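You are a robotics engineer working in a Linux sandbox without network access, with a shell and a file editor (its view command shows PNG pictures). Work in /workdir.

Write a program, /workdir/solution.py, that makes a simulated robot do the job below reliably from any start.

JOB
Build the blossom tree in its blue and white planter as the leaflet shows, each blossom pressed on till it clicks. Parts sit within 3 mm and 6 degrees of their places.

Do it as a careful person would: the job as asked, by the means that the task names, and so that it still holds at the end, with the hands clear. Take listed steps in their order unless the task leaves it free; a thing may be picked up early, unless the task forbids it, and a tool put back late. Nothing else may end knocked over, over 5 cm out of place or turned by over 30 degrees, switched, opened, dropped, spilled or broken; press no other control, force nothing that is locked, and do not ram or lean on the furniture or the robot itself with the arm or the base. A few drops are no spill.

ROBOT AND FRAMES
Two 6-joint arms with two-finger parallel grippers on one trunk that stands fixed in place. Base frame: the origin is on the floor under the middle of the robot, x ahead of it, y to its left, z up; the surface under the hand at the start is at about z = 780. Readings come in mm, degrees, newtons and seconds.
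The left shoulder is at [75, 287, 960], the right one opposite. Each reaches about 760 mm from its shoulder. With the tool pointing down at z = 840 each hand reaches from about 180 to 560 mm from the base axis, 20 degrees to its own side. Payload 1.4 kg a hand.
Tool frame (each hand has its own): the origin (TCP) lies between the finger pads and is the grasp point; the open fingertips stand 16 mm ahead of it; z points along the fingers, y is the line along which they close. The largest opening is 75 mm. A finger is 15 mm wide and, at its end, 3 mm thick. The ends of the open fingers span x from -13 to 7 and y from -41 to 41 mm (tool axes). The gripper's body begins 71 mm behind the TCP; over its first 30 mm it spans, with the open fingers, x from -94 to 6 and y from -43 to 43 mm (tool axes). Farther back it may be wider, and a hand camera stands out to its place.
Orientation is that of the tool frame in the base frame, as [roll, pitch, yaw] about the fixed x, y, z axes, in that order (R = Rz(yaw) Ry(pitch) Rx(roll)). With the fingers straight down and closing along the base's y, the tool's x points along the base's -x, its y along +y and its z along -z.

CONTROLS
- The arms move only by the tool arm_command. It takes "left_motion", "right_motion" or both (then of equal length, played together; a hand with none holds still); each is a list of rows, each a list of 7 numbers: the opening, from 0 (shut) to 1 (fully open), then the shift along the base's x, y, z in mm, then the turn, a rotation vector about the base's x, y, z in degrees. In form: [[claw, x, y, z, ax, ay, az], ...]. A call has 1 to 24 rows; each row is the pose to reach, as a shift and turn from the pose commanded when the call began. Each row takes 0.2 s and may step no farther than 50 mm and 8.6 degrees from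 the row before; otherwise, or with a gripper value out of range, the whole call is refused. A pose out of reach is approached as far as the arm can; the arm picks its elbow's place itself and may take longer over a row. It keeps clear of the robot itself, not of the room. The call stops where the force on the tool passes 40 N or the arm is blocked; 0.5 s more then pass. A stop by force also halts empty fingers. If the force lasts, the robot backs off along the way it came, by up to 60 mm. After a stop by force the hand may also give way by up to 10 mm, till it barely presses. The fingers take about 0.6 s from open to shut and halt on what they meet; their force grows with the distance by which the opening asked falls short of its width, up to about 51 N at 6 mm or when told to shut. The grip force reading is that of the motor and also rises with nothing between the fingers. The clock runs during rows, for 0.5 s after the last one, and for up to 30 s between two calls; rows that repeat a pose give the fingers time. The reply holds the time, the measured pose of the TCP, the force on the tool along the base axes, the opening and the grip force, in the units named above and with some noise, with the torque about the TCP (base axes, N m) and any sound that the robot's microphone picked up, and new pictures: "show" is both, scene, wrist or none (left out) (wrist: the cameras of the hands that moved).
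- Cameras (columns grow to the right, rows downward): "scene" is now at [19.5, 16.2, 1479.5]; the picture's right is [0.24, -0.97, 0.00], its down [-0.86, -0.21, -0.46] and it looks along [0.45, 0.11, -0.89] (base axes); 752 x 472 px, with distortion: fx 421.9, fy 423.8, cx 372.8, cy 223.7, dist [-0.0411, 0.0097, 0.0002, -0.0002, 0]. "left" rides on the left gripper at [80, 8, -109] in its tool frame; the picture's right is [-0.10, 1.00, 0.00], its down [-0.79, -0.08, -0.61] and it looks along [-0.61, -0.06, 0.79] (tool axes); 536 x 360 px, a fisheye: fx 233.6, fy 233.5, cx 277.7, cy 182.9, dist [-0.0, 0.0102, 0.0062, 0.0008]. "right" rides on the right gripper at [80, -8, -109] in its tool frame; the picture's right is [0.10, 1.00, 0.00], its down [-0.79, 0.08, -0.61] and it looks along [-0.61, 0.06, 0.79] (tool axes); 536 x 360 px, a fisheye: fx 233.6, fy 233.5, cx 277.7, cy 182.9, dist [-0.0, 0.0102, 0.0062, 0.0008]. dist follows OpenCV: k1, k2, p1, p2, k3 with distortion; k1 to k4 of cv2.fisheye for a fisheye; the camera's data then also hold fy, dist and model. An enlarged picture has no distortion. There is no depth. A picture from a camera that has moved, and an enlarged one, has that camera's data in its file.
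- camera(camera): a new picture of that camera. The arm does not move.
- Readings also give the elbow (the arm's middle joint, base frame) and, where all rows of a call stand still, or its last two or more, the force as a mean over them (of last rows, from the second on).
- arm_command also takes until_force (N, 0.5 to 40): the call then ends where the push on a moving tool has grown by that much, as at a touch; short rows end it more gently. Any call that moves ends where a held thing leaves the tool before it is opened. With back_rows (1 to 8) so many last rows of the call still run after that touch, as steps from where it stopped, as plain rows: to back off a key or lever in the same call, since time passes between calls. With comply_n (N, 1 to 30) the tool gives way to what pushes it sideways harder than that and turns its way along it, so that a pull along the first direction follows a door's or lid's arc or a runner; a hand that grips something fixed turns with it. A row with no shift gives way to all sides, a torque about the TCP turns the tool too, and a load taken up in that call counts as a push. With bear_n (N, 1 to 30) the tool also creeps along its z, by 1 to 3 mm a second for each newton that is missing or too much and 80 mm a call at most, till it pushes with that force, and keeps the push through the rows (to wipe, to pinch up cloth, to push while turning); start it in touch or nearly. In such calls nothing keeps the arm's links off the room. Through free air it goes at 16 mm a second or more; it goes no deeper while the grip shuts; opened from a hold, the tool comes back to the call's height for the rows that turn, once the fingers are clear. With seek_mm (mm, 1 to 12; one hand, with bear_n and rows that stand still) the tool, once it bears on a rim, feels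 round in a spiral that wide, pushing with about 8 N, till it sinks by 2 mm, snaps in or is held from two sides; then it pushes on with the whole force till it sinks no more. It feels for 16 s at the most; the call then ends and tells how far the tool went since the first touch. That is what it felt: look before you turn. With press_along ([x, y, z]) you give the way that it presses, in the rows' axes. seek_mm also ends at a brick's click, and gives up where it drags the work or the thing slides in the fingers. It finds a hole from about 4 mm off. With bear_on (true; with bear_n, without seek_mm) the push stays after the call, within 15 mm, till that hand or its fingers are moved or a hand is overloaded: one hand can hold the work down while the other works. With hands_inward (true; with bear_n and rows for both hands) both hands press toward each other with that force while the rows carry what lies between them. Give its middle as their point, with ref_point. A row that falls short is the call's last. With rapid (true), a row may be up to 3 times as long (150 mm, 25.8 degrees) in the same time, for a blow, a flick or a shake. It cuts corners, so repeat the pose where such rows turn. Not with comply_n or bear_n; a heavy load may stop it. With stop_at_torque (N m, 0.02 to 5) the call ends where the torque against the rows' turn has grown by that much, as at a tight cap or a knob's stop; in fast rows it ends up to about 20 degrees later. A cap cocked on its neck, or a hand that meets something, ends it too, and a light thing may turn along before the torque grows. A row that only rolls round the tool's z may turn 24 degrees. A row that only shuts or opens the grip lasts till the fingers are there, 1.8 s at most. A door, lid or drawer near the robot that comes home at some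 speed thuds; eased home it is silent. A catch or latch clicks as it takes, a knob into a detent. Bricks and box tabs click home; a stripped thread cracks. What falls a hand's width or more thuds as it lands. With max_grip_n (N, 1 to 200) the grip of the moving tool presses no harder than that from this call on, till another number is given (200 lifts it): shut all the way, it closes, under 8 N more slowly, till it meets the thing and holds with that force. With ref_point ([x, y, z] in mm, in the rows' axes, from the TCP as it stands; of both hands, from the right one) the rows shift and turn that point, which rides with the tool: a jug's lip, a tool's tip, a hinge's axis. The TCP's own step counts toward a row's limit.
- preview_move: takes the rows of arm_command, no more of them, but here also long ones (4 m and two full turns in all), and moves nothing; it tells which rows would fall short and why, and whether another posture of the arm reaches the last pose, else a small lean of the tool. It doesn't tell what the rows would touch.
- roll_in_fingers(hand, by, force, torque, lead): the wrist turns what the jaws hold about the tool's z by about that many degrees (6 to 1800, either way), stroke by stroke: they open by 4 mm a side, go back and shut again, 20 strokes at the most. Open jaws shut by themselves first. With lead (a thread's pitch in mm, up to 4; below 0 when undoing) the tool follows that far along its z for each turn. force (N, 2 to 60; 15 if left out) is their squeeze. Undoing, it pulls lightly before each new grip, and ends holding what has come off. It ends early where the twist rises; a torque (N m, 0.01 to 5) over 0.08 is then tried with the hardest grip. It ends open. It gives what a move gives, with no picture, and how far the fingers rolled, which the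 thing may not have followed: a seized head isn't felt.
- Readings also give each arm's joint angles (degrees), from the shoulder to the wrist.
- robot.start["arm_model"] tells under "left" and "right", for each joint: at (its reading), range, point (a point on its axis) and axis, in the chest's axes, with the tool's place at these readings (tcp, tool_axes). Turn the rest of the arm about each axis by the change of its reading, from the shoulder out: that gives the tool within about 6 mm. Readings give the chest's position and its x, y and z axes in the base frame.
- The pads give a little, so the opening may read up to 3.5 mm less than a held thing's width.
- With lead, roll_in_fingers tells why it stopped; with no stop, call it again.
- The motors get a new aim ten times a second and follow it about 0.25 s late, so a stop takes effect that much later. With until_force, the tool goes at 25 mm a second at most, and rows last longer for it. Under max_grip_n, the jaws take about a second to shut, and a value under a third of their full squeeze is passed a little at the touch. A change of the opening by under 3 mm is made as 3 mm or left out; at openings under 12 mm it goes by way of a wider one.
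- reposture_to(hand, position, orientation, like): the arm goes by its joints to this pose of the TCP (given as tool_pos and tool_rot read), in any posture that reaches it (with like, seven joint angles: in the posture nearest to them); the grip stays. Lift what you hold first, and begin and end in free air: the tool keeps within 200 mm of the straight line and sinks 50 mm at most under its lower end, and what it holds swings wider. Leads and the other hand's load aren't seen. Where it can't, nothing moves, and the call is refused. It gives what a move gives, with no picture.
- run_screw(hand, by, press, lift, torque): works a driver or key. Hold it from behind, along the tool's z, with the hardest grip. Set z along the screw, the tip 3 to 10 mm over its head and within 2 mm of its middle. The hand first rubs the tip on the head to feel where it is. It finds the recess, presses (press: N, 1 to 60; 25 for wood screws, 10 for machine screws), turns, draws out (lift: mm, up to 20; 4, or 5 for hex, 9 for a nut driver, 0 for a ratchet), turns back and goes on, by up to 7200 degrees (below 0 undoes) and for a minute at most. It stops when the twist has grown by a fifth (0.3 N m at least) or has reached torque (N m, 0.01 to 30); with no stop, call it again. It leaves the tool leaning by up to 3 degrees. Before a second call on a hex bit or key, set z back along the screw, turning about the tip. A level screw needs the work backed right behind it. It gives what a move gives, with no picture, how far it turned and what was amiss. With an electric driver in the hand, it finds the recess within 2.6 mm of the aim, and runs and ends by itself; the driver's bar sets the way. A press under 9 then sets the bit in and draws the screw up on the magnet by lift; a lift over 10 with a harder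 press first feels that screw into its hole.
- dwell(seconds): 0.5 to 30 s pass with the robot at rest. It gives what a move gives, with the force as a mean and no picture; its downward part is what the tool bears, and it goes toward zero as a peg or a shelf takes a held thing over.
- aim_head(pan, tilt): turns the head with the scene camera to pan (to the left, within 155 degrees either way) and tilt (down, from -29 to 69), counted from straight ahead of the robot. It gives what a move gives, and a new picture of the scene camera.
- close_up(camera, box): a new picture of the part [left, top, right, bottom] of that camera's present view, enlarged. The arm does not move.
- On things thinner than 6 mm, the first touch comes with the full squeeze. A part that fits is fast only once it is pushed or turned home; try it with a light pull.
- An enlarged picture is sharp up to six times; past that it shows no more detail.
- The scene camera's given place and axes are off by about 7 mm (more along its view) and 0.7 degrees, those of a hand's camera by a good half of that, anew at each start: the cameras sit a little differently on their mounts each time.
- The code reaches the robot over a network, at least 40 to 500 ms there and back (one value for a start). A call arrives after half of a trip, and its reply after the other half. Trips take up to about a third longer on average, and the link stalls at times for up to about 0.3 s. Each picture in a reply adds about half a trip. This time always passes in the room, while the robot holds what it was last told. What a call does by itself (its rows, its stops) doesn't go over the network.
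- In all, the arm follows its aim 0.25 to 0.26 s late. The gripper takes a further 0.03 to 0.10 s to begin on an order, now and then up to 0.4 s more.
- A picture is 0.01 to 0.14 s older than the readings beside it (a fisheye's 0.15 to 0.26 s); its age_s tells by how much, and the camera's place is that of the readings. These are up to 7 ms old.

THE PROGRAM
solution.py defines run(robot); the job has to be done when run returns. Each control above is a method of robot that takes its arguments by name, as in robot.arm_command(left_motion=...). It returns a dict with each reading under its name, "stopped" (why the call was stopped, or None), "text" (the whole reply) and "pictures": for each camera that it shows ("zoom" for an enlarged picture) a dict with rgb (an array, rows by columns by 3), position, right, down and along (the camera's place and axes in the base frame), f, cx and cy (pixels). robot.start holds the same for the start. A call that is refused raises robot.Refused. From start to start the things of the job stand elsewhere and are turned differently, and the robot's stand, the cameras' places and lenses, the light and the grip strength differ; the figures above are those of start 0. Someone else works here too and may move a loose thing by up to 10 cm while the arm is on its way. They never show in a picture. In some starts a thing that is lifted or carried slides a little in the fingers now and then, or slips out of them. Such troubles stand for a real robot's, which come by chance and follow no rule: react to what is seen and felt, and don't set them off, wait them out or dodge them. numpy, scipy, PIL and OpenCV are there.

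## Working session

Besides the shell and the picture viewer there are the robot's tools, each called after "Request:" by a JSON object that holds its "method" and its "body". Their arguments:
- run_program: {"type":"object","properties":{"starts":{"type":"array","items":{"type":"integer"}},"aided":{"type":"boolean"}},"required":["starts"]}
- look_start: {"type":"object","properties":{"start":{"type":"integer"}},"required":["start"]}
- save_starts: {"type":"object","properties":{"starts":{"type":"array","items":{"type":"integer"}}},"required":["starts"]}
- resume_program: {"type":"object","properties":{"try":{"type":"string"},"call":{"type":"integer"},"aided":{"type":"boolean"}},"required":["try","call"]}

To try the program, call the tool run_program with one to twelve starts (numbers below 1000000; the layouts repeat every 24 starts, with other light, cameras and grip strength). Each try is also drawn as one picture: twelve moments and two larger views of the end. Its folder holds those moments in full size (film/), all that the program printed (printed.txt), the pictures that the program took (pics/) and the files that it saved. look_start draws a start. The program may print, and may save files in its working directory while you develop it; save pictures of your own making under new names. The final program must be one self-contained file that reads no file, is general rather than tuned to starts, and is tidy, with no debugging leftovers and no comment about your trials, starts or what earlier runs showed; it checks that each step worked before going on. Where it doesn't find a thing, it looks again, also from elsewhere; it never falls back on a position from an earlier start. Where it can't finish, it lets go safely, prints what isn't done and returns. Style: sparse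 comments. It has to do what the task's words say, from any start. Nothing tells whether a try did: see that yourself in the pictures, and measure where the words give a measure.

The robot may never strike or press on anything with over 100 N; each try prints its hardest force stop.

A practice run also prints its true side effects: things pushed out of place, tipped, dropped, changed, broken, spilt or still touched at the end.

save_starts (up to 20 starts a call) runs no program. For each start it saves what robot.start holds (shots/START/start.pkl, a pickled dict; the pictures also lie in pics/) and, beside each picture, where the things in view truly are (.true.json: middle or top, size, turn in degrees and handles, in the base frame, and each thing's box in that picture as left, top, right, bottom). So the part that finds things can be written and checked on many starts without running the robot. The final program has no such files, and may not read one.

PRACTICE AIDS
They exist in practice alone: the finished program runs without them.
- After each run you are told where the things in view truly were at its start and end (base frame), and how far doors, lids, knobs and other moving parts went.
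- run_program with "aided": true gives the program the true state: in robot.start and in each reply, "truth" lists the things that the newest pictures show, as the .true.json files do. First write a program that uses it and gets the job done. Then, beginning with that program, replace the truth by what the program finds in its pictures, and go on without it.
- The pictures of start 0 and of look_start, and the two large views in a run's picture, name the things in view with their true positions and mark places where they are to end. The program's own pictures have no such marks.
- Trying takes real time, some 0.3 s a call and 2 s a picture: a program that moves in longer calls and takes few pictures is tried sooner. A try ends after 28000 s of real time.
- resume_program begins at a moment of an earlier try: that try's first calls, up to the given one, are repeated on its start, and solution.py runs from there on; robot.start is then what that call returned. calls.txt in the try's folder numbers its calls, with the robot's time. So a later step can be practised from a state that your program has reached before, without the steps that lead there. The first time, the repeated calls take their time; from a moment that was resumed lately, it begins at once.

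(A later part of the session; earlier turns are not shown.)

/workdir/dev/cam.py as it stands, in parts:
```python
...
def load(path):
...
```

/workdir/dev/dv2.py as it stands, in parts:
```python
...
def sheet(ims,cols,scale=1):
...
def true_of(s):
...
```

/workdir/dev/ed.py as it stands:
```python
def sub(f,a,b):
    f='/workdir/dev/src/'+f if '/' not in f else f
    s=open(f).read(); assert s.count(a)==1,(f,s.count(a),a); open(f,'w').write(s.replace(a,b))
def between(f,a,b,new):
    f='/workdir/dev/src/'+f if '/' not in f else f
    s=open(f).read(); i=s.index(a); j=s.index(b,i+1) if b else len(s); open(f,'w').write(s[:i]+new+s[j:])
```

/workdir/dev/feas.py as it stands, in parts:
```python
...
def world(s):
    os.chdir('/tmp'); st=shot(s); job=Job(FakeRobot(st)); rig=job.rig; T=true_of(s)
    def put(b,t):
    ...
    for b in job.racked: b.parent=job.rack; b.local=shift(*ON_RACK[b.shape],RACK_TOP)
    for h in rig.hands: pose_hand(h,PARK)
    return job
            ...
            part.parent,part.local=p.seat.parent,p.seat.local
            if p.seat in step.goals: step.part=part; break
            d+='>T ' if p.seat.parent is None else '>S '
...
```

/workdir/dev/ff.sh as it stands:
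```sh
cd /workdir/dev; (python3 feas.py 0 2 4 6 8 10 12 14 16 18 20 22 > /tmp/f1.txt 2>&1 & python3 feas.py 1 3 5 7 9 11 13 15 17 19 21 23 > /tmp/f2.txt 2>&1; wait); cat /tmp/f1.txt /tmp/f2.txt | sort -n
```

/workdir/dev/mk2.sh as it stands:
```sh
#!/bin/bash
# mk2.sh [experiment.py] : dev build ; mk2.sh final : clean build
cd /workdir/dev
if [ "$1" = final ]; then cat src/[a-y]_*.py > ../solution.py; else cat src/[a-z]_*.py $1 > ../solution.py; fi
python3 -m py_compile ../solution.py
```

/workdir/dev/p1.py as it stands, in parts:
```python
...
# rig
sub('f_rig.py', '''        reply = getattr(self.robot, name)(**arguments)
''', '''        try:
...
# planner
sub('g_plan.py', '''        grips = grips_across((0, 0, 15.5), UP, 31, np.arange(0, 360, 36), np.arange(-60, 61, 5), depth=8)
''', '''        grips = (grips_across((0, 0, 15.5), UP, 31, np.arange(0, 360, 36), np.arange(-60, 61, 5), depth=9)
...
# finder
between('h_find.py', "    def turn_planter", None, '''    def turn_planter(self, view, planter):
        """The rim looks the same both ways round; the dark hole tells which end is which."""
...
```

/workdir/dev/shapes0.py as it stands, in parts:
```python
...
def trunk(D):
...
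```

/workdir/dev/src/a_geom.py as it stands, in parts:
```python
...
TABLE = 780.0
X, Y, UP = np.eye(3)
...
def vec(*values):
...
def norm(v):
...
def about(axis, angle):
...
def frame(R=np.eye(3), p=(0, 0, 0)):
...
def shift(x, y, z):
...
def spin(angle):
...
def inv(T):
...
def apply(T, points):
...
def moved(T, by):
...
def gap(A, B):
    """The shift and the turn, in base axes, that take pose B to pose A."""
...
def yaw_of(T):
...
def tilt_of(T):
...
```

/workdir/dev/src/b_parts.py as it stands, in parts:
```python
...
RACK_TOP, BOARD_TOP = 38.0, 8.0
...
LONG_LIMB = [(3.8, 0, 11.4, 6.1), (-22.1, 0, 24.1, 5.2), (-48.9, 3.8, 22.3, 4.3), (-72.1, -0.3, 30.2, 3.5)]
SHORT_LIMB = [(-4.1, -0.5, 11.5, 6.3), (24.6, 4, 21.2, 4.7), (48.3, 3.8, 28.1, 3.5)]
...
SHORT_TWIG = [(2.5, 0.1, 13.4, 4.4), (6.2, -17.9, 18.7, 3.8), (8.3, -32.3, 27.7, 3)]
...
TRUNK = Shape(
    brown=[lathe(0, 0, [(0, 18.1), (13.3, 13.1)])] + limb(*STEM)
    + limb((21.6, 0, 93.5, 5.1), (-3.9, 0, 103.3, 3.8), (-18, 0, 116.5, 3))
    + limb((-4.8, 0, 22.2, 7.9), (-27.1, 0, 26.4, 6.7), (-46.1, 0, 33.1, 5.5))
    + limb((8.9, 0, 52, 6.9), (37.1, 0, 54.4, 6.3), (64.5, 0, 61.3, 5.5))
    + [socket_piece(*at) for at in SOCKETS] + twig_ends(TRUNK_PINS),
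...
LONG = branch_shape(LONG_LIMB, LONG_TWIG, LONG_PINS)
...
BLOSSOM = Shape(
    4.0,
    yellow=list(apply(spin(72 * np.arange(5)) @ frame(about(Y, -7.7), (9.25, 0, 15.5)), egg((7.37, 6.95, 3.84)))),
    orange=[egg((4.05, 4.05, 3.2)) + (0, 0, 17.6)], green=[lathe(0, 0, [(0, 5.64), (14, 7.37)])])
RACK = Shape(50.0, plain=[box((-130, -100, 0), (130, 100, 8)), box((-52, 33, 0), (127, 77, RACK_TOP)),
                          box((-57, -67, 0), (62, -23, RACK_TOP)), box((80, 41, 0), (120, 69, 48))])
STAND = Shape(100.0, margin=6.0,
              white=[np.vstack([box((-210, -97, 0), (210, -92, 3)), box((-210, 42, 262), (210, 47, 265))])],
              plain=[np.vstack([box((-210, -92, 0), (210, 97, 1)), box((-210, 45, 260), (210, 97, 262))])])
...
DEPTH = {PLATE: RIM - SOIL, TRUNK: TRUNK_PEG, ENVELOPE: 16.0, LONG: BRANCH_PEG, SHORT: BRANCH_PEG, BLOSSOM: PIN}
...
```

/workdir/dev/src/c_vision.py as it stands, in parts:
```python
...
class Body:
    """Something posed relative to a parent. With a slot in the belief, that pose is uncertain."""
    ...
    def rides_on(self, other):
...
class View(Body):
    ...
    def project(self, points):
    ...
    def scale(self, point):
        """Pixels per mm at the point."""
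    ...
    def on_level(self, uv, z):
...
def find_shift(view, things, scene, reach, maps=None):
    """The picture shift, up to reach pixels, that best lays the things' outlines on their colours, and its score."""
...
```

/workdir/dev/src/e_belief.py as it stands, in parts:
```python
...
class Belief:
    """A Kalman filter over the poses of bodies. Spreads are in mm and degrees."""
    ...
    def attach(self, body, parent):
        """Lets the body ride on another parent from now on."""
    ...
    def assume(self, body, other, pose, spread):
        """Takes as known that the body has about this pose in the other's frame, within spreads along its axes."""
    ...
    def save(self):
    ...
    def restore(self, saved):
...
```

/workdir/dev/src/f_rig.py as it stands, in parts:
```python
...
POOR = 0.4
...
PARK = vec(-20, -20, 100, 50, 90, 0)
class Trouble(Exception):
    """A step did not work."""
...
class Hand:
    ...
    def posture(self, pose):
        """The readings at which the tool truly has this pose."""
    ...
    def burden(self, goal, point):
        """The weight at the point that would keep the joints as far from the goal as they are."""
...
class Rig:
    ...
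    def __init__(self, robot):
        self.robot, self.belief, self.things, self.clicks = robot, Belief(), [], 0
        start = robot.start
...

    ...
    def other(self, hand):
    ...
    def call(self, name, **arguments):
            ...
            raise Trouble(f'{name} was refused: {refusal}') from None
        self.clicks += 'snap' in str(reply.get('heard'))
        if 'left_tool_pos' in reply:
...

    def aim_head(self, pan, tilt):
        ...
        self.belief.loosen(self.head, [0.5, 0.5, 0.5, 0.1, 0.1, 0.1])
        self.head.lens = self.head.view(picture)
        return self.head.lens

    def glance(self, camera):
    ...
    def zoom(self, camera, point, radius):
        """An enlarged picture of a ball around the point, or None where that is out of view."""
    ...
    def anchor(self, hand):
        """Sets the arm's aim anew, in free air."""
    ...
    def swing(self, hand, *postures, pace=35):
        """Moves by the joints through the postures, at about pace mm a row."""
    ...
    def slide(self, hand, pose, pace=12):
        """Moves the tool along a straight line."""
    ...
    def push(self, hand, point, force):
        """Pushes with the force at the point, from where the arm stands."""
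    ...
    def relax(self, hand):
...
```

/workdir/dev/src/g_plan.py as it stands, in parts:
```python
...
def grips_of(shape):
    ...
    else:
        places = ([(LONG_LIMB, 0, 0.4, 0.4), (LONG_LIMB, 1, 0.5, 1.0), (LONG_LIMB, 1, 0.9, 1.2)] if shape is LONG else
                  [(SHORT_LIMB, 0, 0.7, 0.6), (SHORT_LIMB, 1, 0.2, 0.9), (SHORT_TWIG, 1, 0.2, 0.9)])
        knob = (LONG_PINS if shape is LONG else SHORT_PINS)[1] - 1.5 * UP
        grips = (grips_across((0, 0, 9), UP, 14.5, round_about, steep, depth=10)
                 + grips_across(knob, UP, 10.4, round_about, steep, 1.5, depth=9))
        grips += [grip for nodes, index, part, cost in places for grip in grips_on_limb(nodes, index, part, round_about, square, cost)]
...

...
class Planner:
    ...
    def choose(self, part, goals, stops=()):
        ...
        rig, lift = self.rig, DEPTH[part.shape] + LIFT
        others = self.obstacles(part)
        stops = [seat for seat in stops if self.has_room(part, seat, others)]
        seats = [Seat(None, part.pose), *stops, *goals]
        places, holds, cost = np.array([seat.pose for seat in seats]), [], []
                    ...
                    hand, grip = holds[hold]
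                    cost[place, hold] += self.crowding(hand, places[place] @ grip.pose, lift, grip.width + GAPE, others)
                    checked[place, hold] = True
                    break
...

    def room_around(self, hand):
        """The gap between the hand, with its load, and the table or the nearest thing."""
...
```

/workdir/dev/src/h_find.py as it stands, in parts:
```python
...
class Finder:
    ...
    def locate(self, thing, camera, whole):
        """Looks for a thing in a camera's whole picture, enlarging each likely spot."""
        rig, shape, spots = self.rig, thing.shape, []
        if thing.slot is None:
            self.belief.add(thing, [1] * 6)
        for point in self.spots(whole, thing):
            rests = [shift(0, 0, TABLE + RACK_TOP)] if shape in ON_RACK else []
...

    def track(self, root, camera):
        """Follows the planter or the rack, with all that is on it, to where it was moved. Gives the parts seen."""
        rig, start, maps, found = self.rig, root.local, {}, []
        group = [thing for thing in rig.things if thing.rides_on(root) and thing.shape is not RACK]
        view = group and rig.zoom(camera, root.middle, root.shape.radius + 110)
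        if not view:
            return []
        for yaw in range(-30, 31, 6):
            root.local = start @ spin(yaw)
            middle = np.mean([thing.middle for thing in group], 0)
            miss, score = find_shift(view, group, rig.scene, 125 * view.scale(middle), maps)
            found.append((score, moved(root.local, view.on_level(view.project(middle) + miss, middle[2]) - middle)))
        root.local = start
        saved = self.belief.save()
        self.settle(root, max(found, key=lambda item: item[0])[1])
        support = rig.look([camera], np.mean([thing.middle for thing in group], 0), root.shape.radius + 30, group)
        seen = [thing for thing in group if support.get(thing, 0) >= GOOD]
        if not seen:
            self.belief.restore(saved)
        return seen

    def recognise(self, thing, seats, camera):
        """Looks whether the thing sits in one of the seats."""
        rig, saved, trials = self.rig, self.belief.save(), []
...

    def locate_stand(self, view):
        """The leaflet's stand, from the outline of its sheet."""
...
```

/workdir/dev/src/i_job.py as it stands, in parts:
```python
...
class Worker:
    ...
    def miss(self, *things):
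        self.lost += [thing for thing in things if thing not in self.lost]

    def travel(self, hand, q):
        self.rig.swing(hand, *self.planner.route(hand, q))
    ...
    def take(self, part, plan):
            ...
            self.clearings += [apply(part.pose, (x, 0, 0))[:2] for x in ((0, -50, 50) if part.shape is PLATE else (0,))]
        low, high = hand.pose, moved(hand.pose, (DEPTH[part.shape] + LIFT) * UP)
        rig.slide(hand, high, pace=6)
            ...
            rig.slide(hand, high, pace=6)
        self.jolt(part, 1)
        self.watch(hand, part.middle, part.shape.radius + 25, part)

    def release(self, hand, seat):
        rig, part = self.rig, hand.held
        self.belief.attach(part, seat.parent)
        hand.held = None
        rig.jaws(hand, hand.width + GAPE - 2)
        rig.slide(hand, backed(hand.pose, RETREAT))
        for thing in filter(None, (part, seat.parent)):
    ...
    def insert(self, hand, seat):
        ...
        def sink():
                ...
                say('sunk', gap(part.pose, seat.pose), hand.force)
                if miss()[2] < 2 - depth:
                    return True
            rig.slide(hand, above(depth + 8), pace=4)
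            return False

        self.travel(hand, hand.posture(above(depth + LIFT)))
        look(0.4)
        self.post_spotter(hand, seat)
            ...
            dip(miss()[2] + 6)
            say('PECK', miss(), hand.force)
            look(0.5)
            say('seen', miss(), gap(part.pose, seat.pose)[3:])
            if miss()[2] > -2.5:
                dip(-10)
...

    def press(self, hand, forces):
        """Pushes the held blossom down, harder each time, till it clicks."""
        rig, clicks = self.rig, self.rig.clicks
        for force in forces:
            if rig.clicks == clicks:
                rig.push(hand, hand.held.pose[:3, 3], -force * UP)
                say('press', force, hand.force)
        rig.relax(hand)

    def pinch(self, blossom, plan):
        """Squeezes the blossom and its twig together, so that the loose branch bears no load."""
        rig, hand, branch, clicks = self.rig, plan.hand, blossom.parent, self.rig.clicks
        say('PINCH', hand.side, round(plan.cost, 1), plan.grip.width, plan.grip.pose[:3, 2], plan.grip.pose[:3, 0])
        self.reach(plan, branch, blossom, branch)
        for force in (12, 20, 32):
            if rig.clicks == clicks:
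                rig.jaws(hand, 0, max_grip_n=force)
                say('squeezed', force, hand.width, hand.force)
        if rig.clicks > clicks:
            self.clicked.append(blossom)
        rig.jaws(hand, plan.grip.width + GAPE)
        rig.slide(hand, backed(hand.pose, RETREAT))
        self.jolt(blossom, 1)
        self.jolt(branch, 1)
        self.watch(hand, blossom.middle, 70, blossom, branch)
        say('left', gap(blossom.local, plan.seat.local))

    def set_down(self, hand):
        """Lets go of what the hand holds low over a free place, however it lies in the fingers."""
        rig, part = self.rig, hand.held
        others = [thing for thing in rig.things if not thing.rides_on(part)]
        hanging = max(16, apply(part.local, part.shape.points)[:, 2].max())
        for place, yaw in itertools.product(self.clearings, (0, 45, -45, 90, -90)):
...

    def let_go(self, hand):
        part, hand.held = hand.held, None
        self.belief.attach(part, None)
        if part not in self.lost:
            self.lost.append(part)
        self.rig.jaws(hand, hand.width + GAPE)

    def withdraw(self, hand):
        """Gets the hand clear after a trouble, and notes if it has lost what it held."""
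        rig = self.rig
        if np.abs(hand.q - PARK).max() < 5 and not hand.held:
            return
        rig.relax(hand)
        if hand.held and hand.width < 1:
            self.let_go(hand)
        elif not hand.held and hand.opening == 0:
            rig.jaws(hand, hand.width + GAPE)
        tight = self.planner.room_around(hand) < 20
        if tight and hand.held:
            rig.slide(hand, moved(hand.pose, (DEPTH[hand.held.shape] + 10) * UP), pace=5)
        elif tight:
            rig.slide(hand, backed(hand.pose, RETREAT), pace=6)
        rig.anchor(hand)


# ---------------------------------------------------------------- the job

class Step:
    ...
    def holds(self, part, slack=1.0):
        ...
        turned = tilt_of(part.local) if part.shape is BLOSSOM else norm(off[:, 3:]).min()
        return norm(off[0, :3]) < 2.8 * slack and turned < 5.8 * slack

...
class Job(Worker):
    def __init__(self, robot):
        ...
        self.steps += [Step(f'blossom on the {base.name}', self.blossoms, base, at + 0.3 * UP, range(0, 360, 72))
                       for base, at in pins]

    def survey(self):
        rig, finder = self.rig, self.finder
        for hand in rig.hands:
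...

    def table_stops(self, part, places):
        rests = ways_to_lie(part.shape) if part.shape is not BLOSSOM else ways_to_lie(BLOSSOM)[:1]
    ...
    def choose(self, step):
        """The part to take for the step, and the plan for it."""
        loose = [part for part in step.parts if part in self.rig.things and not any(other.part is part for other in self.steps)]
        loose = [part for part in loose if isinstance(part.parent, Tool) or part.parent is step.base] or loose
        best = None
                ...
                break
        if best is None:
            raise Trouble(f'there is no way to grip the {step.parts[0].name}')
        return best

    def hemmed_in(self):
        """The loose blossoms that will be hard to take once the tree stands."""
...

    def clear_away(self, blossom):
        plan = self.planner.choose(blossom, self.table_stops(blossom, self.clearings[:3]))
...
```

```bash
cd /workdir/dev; cp -r src old/src_ctx6; cat > /tmp/e1.py <<'EOF'
import sys; sys.path.insert(0,'/workdir/dev')
from ed import *
# ---- grips
sub('g_plan.py', """        places = ([(LONG_LIMB, 0, 0.4, 0.4), (LONG_LIMB, 1, 0.5, 1.0), (LONG_LIMB, 1, 0.9, 1.2)] if shape is LONG else
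                  [(SHORT_LIMB, 0, 0.7, 0.6), (SHORT_LIMB, 1, 0.2, 0.9), (SHORT_TWIG, 1, 0.2, 0.9)])""",
"""        places = ([(LONG_LIMB, 0, 0.4, 1.5), (LONG_LIMB, 1, 0.5, 2.2), (LONG_LIMB, 1, 0.9, 1.0)] if shape is LONG else
                  [(SHORT_LIMB, 0, 0.7, 1.5), (SHORT_LIMB, 1, 0.2, 2.2), (SHORT_TWIG, 1, 0.2, 0.8)])""")
sub('g_plan.py', "round_about, steep, 1.5, depth=9))", "round_about, steep, 0.4, depth=9))")
sub('g_plan.py', """        others = self.obstacles(part)
        stops""", """        others = self.obstacles(part)
        riders = [thing for thing in rig.things if thing.rides_on(part) and thing is not part]
        stops""")
sub('g_plan.py', """                    cost[place, hold] += self.crowding(hand, places[place] @ grip.pose, lift, grip.width + GAPE, others)
""", """                    near = others + riders if place == 0 else others
                    cost[place, hold] += self.crowding(hand, places[place] @ grip.pose, lift, grip.width + GAPE, near)
""")
sub('g_plan.py', """    def room_around(self, hand):""", '''    def vantages(self, place):
        """Hands and postures whose cameras look down on the place from different sides."""
        for yaw in (90, -90, 45, -45, 135, -135, 0):
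            pose = frame(about(UP, yaw) @ about(Y, 180), (*place, TABLE)) @ shift(110, 0, -210)
            hand = min(self.rig.hands, key=lambda hand: strain(hand, pose))
            if strain(hand, pose) < np.inf and self.crowding(hand, pose, 0, hand.width, self.obstacles()) < 0.1:
                yield hand, hand.posture(pose)

    def room_around(self, hand):''')
# ---- rig
sub('f_rig.py', "self.robot, self.belief, self.things, self.clicks = robot, Belief(), [], 0", "self.robot, self.belief, self.things = robot, Belief(), []\n        self.snapped, self.gaze = False, None")
sub('f_rig.py', "self.clicks += 'snap' in str(reply.get('heard'))", "self.snapped |= 'snap' in str(reply.get('heard'))")
sub('f_rig.py', """        self.head.lens = self.head.view(picture)
""", """        self.head.lens, self.gaze = self.head.view(picture), (pan, tilt)
""")
# ---- finder
sub('h_find.py', """        rig, shape, spots = self.rig, thing.shape, []
""", """        rig, shape, spots = self.rig, thing.shape, []
        if shape is STAND:
            return self.locate_stand(thing, whole)
""")
between('h_find.py', "    def track(self, root, camera):", "    def recognise", '''    def track(self, root, camera):
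        """Follows the planter or the rack, with all that is on it, to where it was moved. Gives each part's support."""
        rig, start, maps, found = self.rig, root.local, {}, []
        group = [thing for thing in rig.things if thing.rides_on(root) and thing.shape is not RACK]
        view = group and rig.zoom(camera, root.middle, root.shape.radius + 110)
        if not view:
            return {}
        for yaw in range(-30, 31, 6):
            root.local = start @ spin(yaw)
            middle = np.mean([thing.middle for thing in group], 0)
            miss, score = find_shift(view, group, rig.scene, 125 * view.scale(middle), maps)
            found.append((score, moved(root.local, view.on_level(view.project(middle) + miss, middle[2]) - middle)))
        root.local = start
        saved = self.belief.save()
        self.settle(root, max(found, key=lambda item: item[0])[1])
        support = rig.look([camera], np.mean([thing.middle for thing in group], 0), root.shape.radius + 30, group)
        best = max(support.values(), default=0)
        if best < GOOD:
            self.belief.restore(saved)
            return dict.fromkeys(group, 0)
        return support | {root: best}

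''')
between('h_find.py', "    def locate_stand(self, view):", None, '''    def locate_stand(self, stand, view):
        """The leaflet's stand, from the outline of its sheet."""
        maps = {}

        def best_of(poses, reach):
            return max((best_fit(view, stand, pose, self.rig.scene, reach, maps) for pose in poses), key=lambda f: f[0])

        _, pose = best_of([frame(about(UP, yaw), (x, y, TABLE)) for yaw in (-96, -90, -84)
                           for x in range(280, 581, 60) for y in range(-660, -399, 65)], 50)
        score, stand.local = best_of(pose @ spin(np.arange(-6, 7, 2)), 35)
        if score > 0.22:
            self.rig.things.append(stand)
        return score > 0.22
''')
# ---- worker
sub('i_job.py', "if thing not in self.lost]\n\n    def travel", "if thing not in self.lost + self.clicked]\n\n    def travel")
between('i_job.py', "        low, high = hand.pose, moved(hand.pose, (DEPTH", "        self.jolt(part, 1)\n        self.watch(hand, part.middle, part.shape.radius + 25, part)\n\n    def release", '''        low, clear = hand.pose, DEPTH[part.shape] + LIFT
        for rise, limit in ((11, 1.15), (clear, 2.3)) if source.parent else ((clear, np.inf),):
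            high = moved(low, rise * UP)
            rig.slide(hand, high, pace=5)
            say('lifted', rise, round(high[2, 3] - hand.pose[2, 3], 1), hand.width, 'burden %.1f' % hand.burden(hand.posture(high), part.pose[:3, 3]))
            if hand.burden(hand.posture(high), part.pose[:3, 3]) > limit:
                rig.slide(hand, low, pace=4)
                if hand.pose[2, 3] < low[2, 3] + 6:
                    self.jolt(source.parent, 4)
                    self.release(hand, source)
                    raise Trouble(f'the {part.name} binds')
                rig.slide(hand, high, pace=5)
''')
sub('i_job.py', """                if miss()[2] < 2 - depth:
                    return True
""", """                if miss()[2] < 2 - depth:
                    self.belief.assume(part, base, seat.local, [0.8, 0.8, 1.5, 4, 4, 4])
                    return True
""")
sub('i_job.py', """        self.travel(hand, hand.posture(above(depth + LIFT)))
        look(0.4)""", """        self.aimed = hand, above(0)
        self.travel(hand, hand.posture(above(depth + LIFT)))
        look(0.4)""")
sub('i_job.py', """            say('PECK', miss(), hand.force)
""", """            say('PECK', miss(), hand.force)
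            if rig.snapped and part.shape is BLOSSOM:
                return
""")
between('i_job.py', "    def press(self, hand, forces):", "    def set_down", '''    def press(self, hand, forces):
        """Pushes the held blossom down, harder each time, till it clicks."""
        for force in forces:
            if not self.rig.snapped:
                self.rig.push(hand, hand.held.pose[:3, 3], -force * UP)
                say('press', force, hand.force)
        self.rig.relax(hand)

    def pinch(self, blossom, plan):
        """Squeezes the blossom and its twig together, so that the loose branch bears no load."""
        rig, hand, branch = self.rig, plan.hand, blossom.parent
        say('PINCH', hand.side, round(plan.cost, 1), plan.grip.width, plan.grip.pose[:3, 2], plan.grip.pose[:3, 0])
        self.reach(plan, branch, blossom, branch)
        for force in (12, 20, 32):
            if not rig.snapped:
                rig.jaws(hand, 0, max_grip_n=force)
                say('squeezed', force, hand.width, hand.force)
        rig.jaws(hand, plan.grip.width + GAPE)
        rig.slide(hand, backed(hand.pose, RETREAT))
        self.jolt(blossom, 1)
        self.jolt(branch, 1)
        self.watch(hand, blossom.middle, 70, blossom, branch)
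        say('left', gap(blossom.local, plan.seat.local))

''')
sub('i_job.py', """        others = [thing for thing in rig.things if not thing.rides_on(part)]
        hanging""", """        others = self.planner.obstacles(part)
        hanging""")
between('i_job.py', "    def let_go(self, hand):", "# ---------------------------------------------------------------- the job", '''    def let_go(self, hand):
        """Opens the hand; its part is taken to be lost somewhere below."""
        part, hand.held = hand.held, None
        self.belief.attach(part, None)
        part.local = moved(part.local, (TABLE - part.middle[2]) * UP)
        self.miss(*(thing for thing in self.rig.things if thing.rides_on(part)))
        self.rig.jaws(hand, hand.width + GAPE)

    def withdraw(self, hand):
        """Gets the hand clear after a trouble, and notes if it has lost what it held."""
        rig, part = self.rig, hand.held
        if np.abs(hand.q - PARK).max() < 5 and not part:
            return
        rig.relax(hand)
        if part:
            rig.jaws(hand, 0)
        if part and hand.width < 1:
            self.let_go(hand)
        elif not part and hand.opening == 0:
            rig.jaws(hand, hand.width + GAPE)
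        if self.planner.room_around(hand) < 20:
            rig.slide(hand, moved(hand.pose, (DEPTH[part.shape] + 10) * UP) if hand.held else backed(hand.pose, RETREAT), pace=5)
        rig.anchor(hand)


''')
sub('i_job.py', "return norm(off[0, :3]) < 2.8 * slack and turned < 5.8 * slack", "return norm(off[0, :3]) < 2.8 * slack and turned < 7 * slack")
sub('i_job.py', """                       for base, at in pins]
""", """                       for base, at in pins]
        self.stand = Body(shape=STAND, name='leaflet')
        self.miss(self.stand, self.planter, plate, *self.racked, *self.blossoms)
""")
between('i_job.py', "    def survey(self):", "    def table_stops", '''    def wake(self):
        """Parks the hands and checks their cameras against their fingers."""
        for hand in self.rig.hands:
            self.rig.swing(hand, hand.q - (0, 14, 0, 0, 0, 0), PARK)
            self.rig.anchor(hand)
            self.rig.look([hand.camera], hand.pose[:3, 3], 65, hand.fingers)

    def rack_seat(self, part):
        return Seat(self.rack, shift(*ON_RACK[part.shape], RACK_TOP))

    def place_rack(self, trunk):
        """The rack, and what else should stand in it, from the trunk that does."""
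        pose = frame(about(UP, yaw_of(trunk.pose)), (*trunk.pose[:2, 3], TABLE + RACK_TOP))
        self.finder.settle(self.rack, pose @ inv(self.rack_seat(trunk).local))
        for part in self.racked:
            self.finder.seat(part, self.rack_seat(part))
        self.rig.things += [thing for thing in [self.rack] + self.racked if thing not in self.rig.things]

    def seats_near(self, thing):
        """The seats in which a lost thing may well be."""
        things = self.rig.things
        seats = [seat for step in self.steps if thing in step.parts and not self.occupant(step, thing)
                 for seat in step.goals[:1] + step.stops]
        seats += [self.rack_seat(thing)] if thing in self.racked else []
        return [seat for seat in seats if thing in things and seat.parent in things and norm((seat.pose - thing.pose)[:2, 3]) < 50]

    def sight(self, camera, whole):
        """Looks for the lost things in a camera's view: in the seats near them, then lying anywhere."""
        for thing in list(self.lost):
            if self.finder.recognise(thing, self.seats_near(thing), camera) or self.finder.locate(thing, camera, whole):
                self.lost.remove(thing)
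                say('FOUND', thing.name, compare(self.rig, [thing]))
                if thing.shape is TRUNK and self.rack not in self.rig.things and tilt_of(thing.pose) < 15:
                    self.place_rack(thing)

    def review(self, root):
        """With the hands clear, looks where the planter or the rack is and what is still on it."""
        for hand in self.rig.hands:
            self.park(hand)
        support = self.finder.track(root, self.rig.head)
        self.lost = [thing for thing in self.lost if support.get(thing, 0) < GOOD]
        self.miss(*(thing for thing in support if support[thing] < POOR))
        say('REVIEW', root.name, [t.name for t in self.lost], *[f'\\n   {s.part.name} {gap(s.part.local, s.goals[0].local)}' for s in self.steps if s.part])

    def search(self):
        """Finds lost things again: in a hand, moved with their base, or wherever the head can see."""
        rig = self.rig
        for hand in rig.hands:
            self.park(hand)
        for hand in rig.hands:
            if (part := hand.held) in self.lost:
                try:
                    self.watch(hand, hand.pose[:3, 3], 1.5 * part.shape.radius + 30, part)
                    self.lost.remove(part)
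                except Trouble:
                    self.set_down(hand)
                    self.park(hand)
        for root in (self.planter, self.rack):
            if root in rig.things and any(thing.rides_on(root) for thing in self.lost):
                self.review(root)
        for lookout in LOOKOUTS:
            if self.lost:
                self.sight(rig.head, rig.aim_head(*lookout))
        if rig.gaze != LOOKOUTS[0]:
            rig.aim_head(*LOOKOUTS[0])

    def scout(self, thing):
        """Looks with the hands' cameras for what the head does not find."""
        places = [t.middle[:2] for t in (thing, self.planter, self.rack) if t in self.rig.things] + [(420, -200), (420, 200)]
        for place in places:
            for hand, q in itertools.islice(self.planner.vantages(place), 2):
                with contextlib.suppress(Trouble):
                    self.park(self.rig.other(hand))
                    self.travel(hand, q)
                    self.sight(hand.camera, self.rig.glance(hand.camera))
                if thing not in self.lost:
                    return
        raise Trouble(f'the {thing.name} is nowhere to be seen')

    def occupant(self, step, but=None):
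        return next((part for part in step.parts if part not in (but, *self.lost) and step.holds(part, 2.5)), None)

    def done(self, step):
        return step.part in self.clicked or step.part not in (None, *self.lost) and step.holds(step.part, 1.7)

    def available(self, step):
        return [part for part in step.parts if part not in self.lost + self.clicked]

''')
sub('i_job.py', """        loose = [part for part in step.parts if part in self.rig.things and not any(other.part is part for other in self.steps)]
""", """        loose = self.available(step)
""")
sub('i_job.py', """        if best is None:
            raise""", """        if best is None:
            for hand in self.rig.hands:
                if hand.held:
                    self.set_down(hand)
            raise""")
between('i_job.py', "    def clear_away(self, blossom):", None, '''    def put_aside(self, part):
        others = self.planner.obstacles(part)
        places = [seat for seat in self.table_stops(part, self.clearings[:5]) if self.planner.has_room(part, seat, others)]
        plan = places and self.planner.choose(part, places)
        holder = next((hand for hand in self.rig.hands if hand.held is part), None)
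        say('ASIDE', part.middle, plan and (plan.hand.side, round(plan.cost, 1)))
        if plan:
            if not holder:
                self.take(part, plan)
            self.lay(plan.hand, plan.seat)
        elif holder:
            self.set_down(holder)

    def pinch_plan(self, step):
        return step.base.shape is not TRUNK and self.planner.pinch(step.goals[0])

    def press_forces(self, step):
        return (6, 10, 15, 21, 28) if step.base.shape is TRUNK else (5, 8, 11, 15, 20)

    def bring(self, step):
        """Carries a part to the step's seat, or to a stop on the way where it can be gripped anew."""
        rig, (part, plan) = self.rig, self.choose(step)
        hand, seat, rig.snapped = plan.hand, plan.seat, False
        say('PLAN', part.name, hand.side, round(plan.cost, 1), round(plan.grip.width, 1), plan.grip.pose[:3, 3], plan.grip.pose[:3, 2], 'goal' if seat in step.goals else 'STOP')
        if hand.held is not part:
            self.take(part, plan)
        if seat.parent is None:
            return self.lay(hand, seat)
        try:
            self.insert(hand, seat)
            if part.shape is BLOSSOM:
                self.press(hand, (2.5,) if self.pinch_plan(step) else self.press_forces(step))
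        except Trouble:
            if not (rig.snapped and part.shape is BLOSSOM):
                raise
        self.release(hand, seat)

    def click(self, step, blossom):
        """Presses home a blossom that sits loose on its pin."""
        rig, seat = self.rig, Seat(step.base, blossom.local)
        if step.tries < TRIES - 3 and (plan := self.pinch_plan(step)):
            self.pinch(blossom, plan)
        elif plan := self.planner.choose(blossom, [seat]):
            self.grip(blossom, plan)
            with contextlib.suppress(Trouble):
                self.press(plan.hand, self.press_forces(step))
            self.release(plan.hand, seat)
        if not rig.snapped:
            raise Trouble(f'the {step.name} does not click')

    def advance(self, step):
        """Brings the step one move nearer to its end."""
        rig, step.part = self.rig, None
        for hand in rig.hands:
            if hand.held not in (None, *step.parts):
                return self.put_aside(hand.held)
        if step.base in self.lost or not self.available(step):
            return self.scout(next(thing for thing in self.lost if thing in (step.base, *step.parts)))
        part = self.occupant(step)
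        if part and part.shape is not BLOSSOM and not step.holds(part):
            self.jolt(part, 2)
            self.review(self.planter)
        if part and part.shape is BLOSSOM:
            if not rig.snapped:
                self.click(step, part)
            self.belief.assume(part, step.base, step.goals[0].local, [0.3, 0.3, 0.3, 1, 1, 1000])
            self.clicked.append(part)
            step.part, rig.snapped = part, False
        elif part and step.holds(part):
            step.part = part
        else:
            self.bring(step)

    def attempt(self, action, *arguments):
        """Finds what was lost, then acts; after a trouble the hands get clear and will shun that pose."""
        mark(self)
        self.aimed = None
        try:
            if self.lost:
                self.search()
            action(*arguments)
        except Trouble as trouble:
            say('TROUBLE', trouble)
            self.planner.failures += [self.aimed] if self.aimed else []
            for hand in self.rig.hands:
                with contextlib.suppress(Trouble):
                    self.withdraw(hand)

    def undone(self):
        return [step for step in self.steps if not self.done(step)]

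    def build(self):
        """Does the first undone step over and over, and reviews the tree whenever it seems complete."""
        while self.undone():
            step = self.undone()[0]
            if step.tries == TRIES:
                return
            if step is self.steps[1] and not step.tries:
                for blossom in self.hemmed_in():
                    self.attempt(self.put_aside, blossom)
            step.tries += 1
            self.attempt(self.advance, step)
            if not self.undone():
                self.attempt(self.review, self.planter)

    def finish(self):
        """Puts down whatever is still held and parks the hands."""
        self.lost = [thing for thing in self.lost if any(thing is hand.held for hand in self.rig.hands)]
        for hand in self.rig.hands:
            if hand.held:
                self.attempt(self.put_aside, hand.held)
            with contextlib.suppress(Trouble):
                self.park(hand)


def run(robot):
    job = Job(robot)
    job.attempt(job.wake)
    job.build()
    undone = job.undone()
    job.finish()
    print('Not done: ' + ', '.join(step.name for step in undone) if undone else 'The blossom tree is built.')
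''')
EOF
python3 /tmp/e1.py && ./mk2.sh x0.py && grep -n "clicks\|clear_away\|survey\|inspect" src/*.py feas.py
```

```text
src/i_job.py:254:        """Pushes the held blossom down, harder each time, till it clicks."""
```

```bash
cd /workdir/dev; cat > /tmp/e2.py <<'EOF'
import sys; sys.path.insert(0,'/workdir/dev')
from ed import *
sub('i_job.py', """    def travel(self, hand, q):""", '''    def note_click(self, part):
        """Puts a click that was heard down to this part."""
        if self.rig.snapped and part.shape is BLOSSOM and part.parent:
            self.clicked.append(part)
            self.lost = [thing for thing in self.lost if thing is not part]
        self.rig.snapped = False

    def travel(self, hand, q):''')
sub('i_job.py', """        hand.held = None
        rig.jaws(hand, hand.width + GAPE - 2)""", """        hand.held = None
        self.note_click(part)
        rig.jaws(hand, hand.width + GAPE - 2)""")
sub('i_job.py', """                say('squeezed', force, hand.width, hand.force)
""", """                say('squeezed', force, hand.width, hand.force)
        self.note_click(blossom)
""")
sub('i_job.py', """        if not rig.snapped:
            raise Trouble(f'the {step.name} does not click')""", """        if blossom not in self.clicked:
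            raise Trouble(f'the {step.name} does not click')""")
sub('i_job.py', "        rig, seat = self.rig, Seat(step.base, blossom.local)\n", "        seat = Seat(step.base, blossom.local)\n")
sub('i_job.py', """            if not rig.snapped:
                self.click(step, part)
            self.belief.assume(part, step.base, step.goals[0].local, [0.3, 0.3, 0.3, 1, 1, 1000])
            self.clicked.append(part)
            step.part, rig.snapped = part, False
""", """            self.note_click(part)
            if part not in self.clicked:
                self.click(step, part)
            self.belief.assume(part, step.base, frame(about(UP, yaw_of(part.local)), step.goals[0].local[:3, 3]), [0.3, 0.3, 0.3, 1, 1, 5])
            step.part = part
""")
sub('i_job.py', """        if step.base in self.lost or not self.available(step):
            return self.scout(next(thing for thing in self.lost if thing in (step.base, *step.parts)))
        part = self.occupant(step)
""", """        part = self.occupant(step)
        if step.base in self.lost or not (part or self.available(step)):
            return self.scout(next((thing for thing in self.lost if thing in (step.base, *step.parts)), step.parts[0]))
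""")
between('i_job.py', "    def place_rack(self, trunk):", "    def seats_near", '''    def place_rack(self, trunk, camera):
        """The rack, and what else should stand in it, from the trunk that does."""
        pose = frame(about(UP, yaw_of(trunk.pose)), (*trunk.pose[:2, 3], TABLE + RACK_TOP))
        self.finder.settle(self.rack, pose @ inv(self.rack_seat(trunk).local))
        for part in self.racked:
            self.finder.seat(part, self.rack_seat(part))
        self.rig.things += [thing for thing in [self.rack] + self.racked if thing not in self.rig.things]
        self.found(self.rig.look([camera], apply(self.rack.pose, (10, 0, 60)), 140, self.racked))

    def found(self, support):
        self.lost = [thing for thing in self.lost if support.get(thing, 0) < GOOD]

''')
sub('i_job.py', """        for thing in list(self.lost):
            if self.finder.recognise(thing, self.seats_near(thing), camera) or self.finder.locate(thing, camera, whole):
                self.lost.remove(thing)
                say('FOUND', thing.name, compare(self.rig, [thing]))
                if thing.shape is TRUNK and self.rack not in self.rig.things and tilt_of(thing.pose) < 15:
                    self.place_rack(thing)
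""", """        finder = self.finder
        for thing in list(self.lost):
            if thing in self.lost and (finder.recognise(thing, self.seats_near(thing), camera) or finder.locate(thing, camera, whole)):
                self.lost.remove(thing)
                say('FOUND', thing.name, compare(self.rig, [thing]))
                if thing.shape is TRUNK and self.rack not in self.rig.things and not thing.parent and tilt_of(thing.pose) < 15:
                    self.place_rack(thing, camera)
""")
sub('i_job.py', """        self.lost = [thing for thing in self.lost if support.get(thing, 0) < GOOD]
        self.miss(*(thing""", """        self.found(support)
        self.miss(*(thing""")
between('i_job.py', "    def finish(self):", None, '''    def finish(self):
        """Puts down whatever is still held and parks the hands."""
        for hand in self.rig.hands:
            with contextlib.suppress(Trouble):
                if hand.held:
                    self.set_down(hand)
                self.park(hand)


def run(robot):
    job = Job(robot)
    with contextlib.suppress(Trouble):
        job.wake()
    job.build()
    job.finish()
    undone = [step.name for step in job.undone()]
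    print('Not done: ' + ', '.join(undone) if undone else 'The blossom tree is built.')
''')
EOF
python3 /tmp/e2.py && ./mk2.sh x0.py && sed -i 's/job=Job(FakeRobot(st)); rig=job.rig;/job=Job(FakeRobot(st)); job.lost=[]; rig=job.rig;/; s/step.part=part; break/step.part=part; job.clicked+=[part]*(part.shape is BLOSSOM); break/' feas.py && sed -i 's/^    for h in rig.hands: pose_hand(h,PARK)/    job.lost=[b for b in job.blossoms if b not in rig.things]\n&/' feas.py && time bash ff.sh
```

```text
 0 l0.1 w26 t20|l0.5 w10 t26|l2.9 w28 t55|l0.6 w10 t20|l0.7 w10 t20|l0.0[r2.7]|r0.0[r1.9]|l0.2[r2.4]|r0.2[r1.7]|l0.6|r7.6>T l1.7 12s
 1 r0.5 w26 t30|l1.4 w10 t38|l2.6 w28 t55|l0.9 w10 t30|l1.6 w10 t40|l0.4[l2.5]|r0.5[r1.9]|l1.2[l1.7]|r0.7[r1.7]|l1.6|r1.5 9s
 2 l0.1 w26 t20|l0.5 w10 t25|l3.0 w28 t55|l0.5 w10 t20|l0.5 w10 t20|l0.0[r2.7]|r0.0[r2.0]|l0.2[r2.4]|r0.6[r1.8]|l1.2|l2.1 6s
 3 r0.5 w26 t30|l1.6 w10 t43|l2.6 w28 t55|l0.9 w10 t30|l1.7 w10 t40|l0.8[l2.5]|r0.6[r1.9]|l3.1[l1.7]|r1.0[r1.7]|r2.8|r2.8 3s
 4 r0.0 w26 t20|(C2.1)l0.4 w10 t25|l2.9 w28 t55|l0.5 w10 t20|r0.5 w10 t20|l0.0[l2.6]|r0.0[l1.9]|l0.3[l1.9]|r0.1[r2.2]|r0.2|r0.7 4s
 5 l0.4 w26 t20|(C2.0)(C2.1)l0.8 w17 t25|l2.2 w28 t5|l1.5 w10 t30|l3.1 w9 t19|r0.0[r4.6]|l0.1[l3.8]|r0.0[l2.4]|l0.1[l1.9]|r0.0|l0.9 5s
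 6 l0.1 w26 t20|(C2.0)l0.5 w10 t25|l3.0 w28 t55|l0.6 w10 t20|l1.3 w10 t30|l0.1[r2.5]|r0.0[r2.1]|r1.2[l2.0]|r1.0[r1.9]|r1.9|r1.9 7s
 7 r0.4 w26 t20|l1.2 w10 t38|l2.7 w28 t55|l0.8 w10 t20|l1.5 w10 t40|l0.2[l2.5]|r0.3[r1.9]|l2.2[l1.7]|r0.7[r1.7]|l2.0|r1.1 3s
 8 r0.1 w26 t20|l0.6 w10 t29|l2.6 w28 t55|l0.5 w10 t20|l1.1 w10 t30|l0.0[l2.5]|r0.0[l1.9]|l0.4[l1.7]|r0.2[r1.7]|r1.0|r1.5 3s
 9 l0.1 w26 t20|(C2.1)l0.5 w10 t25|l2.7 w28 t55|l0.5 w10 t20|l0.9 w10 t20|l0.0[l2.7]|r0.0[l2.0]|l0.2[l2.0]|r0.1[r2.1]|l0.0|r0.1 4s
10 l0.1 w26 t20|(C2.2)(C2.1)(C2.1)(C6.1)l0.8 w17 t25|l1.8 w28 t5|l1.5 w10 t30|l2.8 w10 t20|r0.1[NO]|l0.1[l3.4]|r0.1[r1.7]|l0.5[l1.9]|l2.1|l2.3 11s
11 l0.1 w26 t20|l0.7 w10 t29|l2.6 w28 t55|l0.5 w10 t20|l1.1 w10 t30|l0.0[l2.5]|l0.5[l1.8]|l0.4[l1.7]|r1.6[r1.7]|l1.8|l2.5 4s
12 r0.6 w26 t20|(C2.6)l3.6 w10 t45|l4.0 w28 t20>T r1.8 w28 t5|l3.8 w10 t30>S r0.8 w10 t20|l3.5 w10 t30|r0.0[NO]|r0.0[l3.0]|r0.1[l2.7]|l0.0[l1.7]|r0.3|r0.4 6s
13 l0.1 w26 t20|(C2.8)l0.6 w10 t29|l2.8 w28 t55|l0.5 w10 t20|l1.3 w10 t30|l0.1[l2.5]|r0.0[r1.8]|l0.2[l1.8]|r0.3[r1.7]|l0.3|r1.3 4s
14 r0.3 w26 t20|l0.5 w10 t26|l2.9 w28 t55|l0.6 w10 t20|l0.8 w10 t20|l0.0[r2.7]|l0.0[r1.9]|l0.2[r2.4]|l0.3[r1.6]|l1.4|r1.9 5s
15 l0.4 w26 t20|l3.3 w10 t31>S l0.6 w17 t25|l8.1 w28 t20>T l6.0 w5 t50|l2.2 w10 t30|l4.3 w10 t22|l0.6[NO]|l0.2[l3.7]|r0.0[r1.7]|l0.0[l1.8]|l0.4|r2.0 6s
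16 r0.1 w26 t20|l1.1 w10 t35|r2.9 w28 t55|l0.5 w10 t20|r0.9 w10 t30|l0.0[l2.5]|r0.0[r1.9]|l0.2[l1.7]|r0.1[r1.7]|r0.8|r1.0 3s
17 r0.1 w26 t20|(C3.6)(C2.1)l0.4 w10 t25|l3.0 w28 t55|l0.5 w10 t20|l1.2 w10 t30|r0.0[r2.6]|r0.0[l2.1]|l0.2[l2.1]|r0.3[r2.2]|r0.4|r1.0 7s
18 r0.1 w26 t20|l1.9 w10 t44|r2.8 w28 t60|l0.9 w10 t20|r1.6 w10 t40|r0.0[l2.4]|r0.0[r2.0]|l0.1[l1.6]|r0.1[r1.8]|r0.2|r0.4 2s
19 l0.0 w26 t20|l0.4 w10 t25|l2.9 w28 t55|l0.5 w10 t20|l0.7 w10 t20|l0.0[r2.7]|r0.0[l2.0]|r1.4[l2.1]|r0.1[r2.0]|r1.7|r12.6>T !r1.7 6s
20 l0.1 w26 t20|(C2.6)l0.5 w10 t25|l2.9 w28 t55|l0.6 w10 t20|l0.6 w10 t20|l0.0[r2.6]|r0.0[r1.9]|l0.2[r2.3]|r0.1[r1.7]|l0.4|r1.5 5s
21 r0.2 w26 t20|(C2.6)l1.2 w10 t35|l2.7 w28 t55|l0.5 w10 t20|r1.6 w10 t40|l0.0[l2.4]|r0.2[r1.8]|l1.2[l1.7]|r1.6[r1.7]|r2.6|NONE 6s
22 r0.6 w26 t20|l0.5 w10 t25|l2.9 w28 t10|l0.6 w10 t20|l0.6 w10 t20|l0.1[r2.5]|l0.0[r1.8]|l0.2[r2.1]|l0.5[r1.7]|l0.7|r2.4 4s
23 l0.4 w26 t20|l0.8 w10 t29|l2.6 w28 t55|l0.6 w10 t20|l1.2 w10 t30|l0.1[l2.5]|r0.4[l1.9]|l0.7[l1.7]|r0.8[r1.6]|l0.6|r1.8 3s
real	1m9.097s
user	2m7.698s
sys	0m0.841s
```

```bash
cd /workdir/dev; cat > /tmp/t21.py <<'EOF'
import sys; sys.path.insert(0,'/workdir/dev')
from feas import *
for s in (21,0):
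  job=world(s); P=job.planner
  print([ (t['name'][:8],t['centre'],t['tilt'],t['yaw']) for t in true_of(s) if t['name'] not in ('tree trunk','long branch','short branch','lucky envelope')])
  for b in job.blossoms: print(b.middle, tilt_of(b.pose), P.ease(b))
  print(P.obstacles()[-1].local[:3,3])
EOF
python3 /tmp/t21.py; ls /workdir/shots/21/pics
```

```text
[('planter', [509.0, -3.0, 806.0], 0, -90.0), ('moss pla', [392.0, -49.0, 801.0], 0, -90.0), ('blossom', [512.0, -119.0, 790.0], 0, 156.0), ('blossom', [304.0, -236.0, 790.0], 0, 49.0), ('blossom', [366.0, -305.0, 798.0], 0, -74.0), ('blossom', [439.0, -153.0, 790.0], 0, -27.0), ('blossom', [556.0, -205.0, 790.0], 0, 31.0), ('blossom', [543.0, -321.0, 792.0], 57, 111.0), ('blossom ', [420.0, -566.0, 913.0], 0, -92.0), ('branch r', [437.0, 249.0, 804.0], 0, -96.0), ('blossom ', [445.0, -255.0, 786.0], 0, -90.0), ('parcel', [645.0, 60.0, 805.0], 0, -90.0)]
[ 512. -119.  790.] 0.0 0.5438300489497141
[ 304. -236.  790.] 0.0 0.04082330146273275
[ 366. -305.  798.] 0.0 0.48132829004604527
[ 439. -153.  790.] 0.0 0.06034441005479822
[ 556. -205.  790.] 8.537736462515939e-07 1.168821147192749
[ 543.   -321.    791.36] 55.00000000000001 inf
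[578.28   0.   780.  ]
[('planter', [404.0, 40.0, 806.0], 0, -91.0), ('moss pla', [279.0, 18.0, 801.0], 0, -99.0), ('blossom', [429.0, -125.0, 790.0], 0, 97.0), ('blossom', [274.0, -110.0, 790.0], 0, -65.0), ('blossom', [328.0, -301.0, 791.0], 55, 144.0), ('blossom', [228.0, -270.0, 790.0], 0, 151.0), ('blossom', [353.0, -130.0, 790.0], 0, -105.0), ('blossom', [305.0, -198.0, 798.0], 0, 153.0), ('blossom ', [365.0, -229.0, 786.0], 0, -90.0), ('blossom ', [335.0, -555.0, 913.0], 0, -94.0), ('bead pou', [545.0, -280.0, 787.0], 0, -90.0), ('bead pou', [545.0, -375.0, 787.0], 0, -90.0)]
[ 429. -125.  790.] 8.537736462515939e-07 0.04279784012824317
[ 274. -110.  790.] 0.0 0.037060422281753456
[ 328.   -301.    791.36] 55.00000000000001 2.5328547589151382
[ 228. -270.  790.] 1.2074182697257333e-06 0.21599019564306596
[ 353. -130.  790.] 0.0 0.02457266573544023
[ 305. -198.  798.] 0.0 0.0013560357045520435
[502.06   0.   780.  ]
000_left.json
000_left.png
000_left.true.json
000_right.json
000_right.png
000_right.true.json
000_scene.json
000_scene.png
000_scene.true.json
```

```bash
cd /workdir/dev; cat > /tmp/t21.py <<'EOF'
import sys; sys.path.insert(0,'/workdir/dev')
from feas import *
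job=world(21); P=job.planner; b=job.blossoms[5]; rig=job.rig
base=b.local.copy()
for yaw in range(0,360,30):
    r=spin(yaw)@ways_to_lie(BLOSSOM)[0]; b.local=moved(r,vec(543,-321,780)-apply(r,BLOSSOM.middle)*(1,1,0))
    h=rig.hands[1]; G=grips_of(BLOSSOM); at=b.pose@np.array([g.pose for g in G]); st=strain(h,at)
    ok=np.nonzero(np.isfinite(st))[0]
    o=P.obstacles(b)
    c1=[P.crowding(h,at[i],25,G[i].width+GAPE,o) for i in ok]; c2=[P.crowding(h,at[i],25,G[i].width+GAPE,o[:-1]) for i in ok]; c3=[P.crowding(h,at[i],25,G[i].width+GAPE,[]) for i in ok]
    print(yaw,len(ok),np.isfinite(c1).sum(),np.isfinite(c2).sum(),np.isfinite(c3).sum(), P.ease(b))
im=Image.open('/workdir/shots/21/pics/000_scene.png'); im.crop((450,60,752,300)).resize((1208,960),Image.LANCZOS).save('/workdir/dev/m.png')
EOF
python3 /tmp/t21.py
```

```text
0 119 0 1 9 inf
30 129 0 0 10 inf
60 129 0 0 19 inf
90 75 0 0 23 inf
120 44 0 1 10 inf
150 29 0 1 7 inf
180 26 0 2 7 inf
210 32 0 1 7 inf
240 47 0 0 12 inf
270 90 0 0 23 inf
300 131 1 1 17 3.253965939060286
330 124 0 2 9 inf
```

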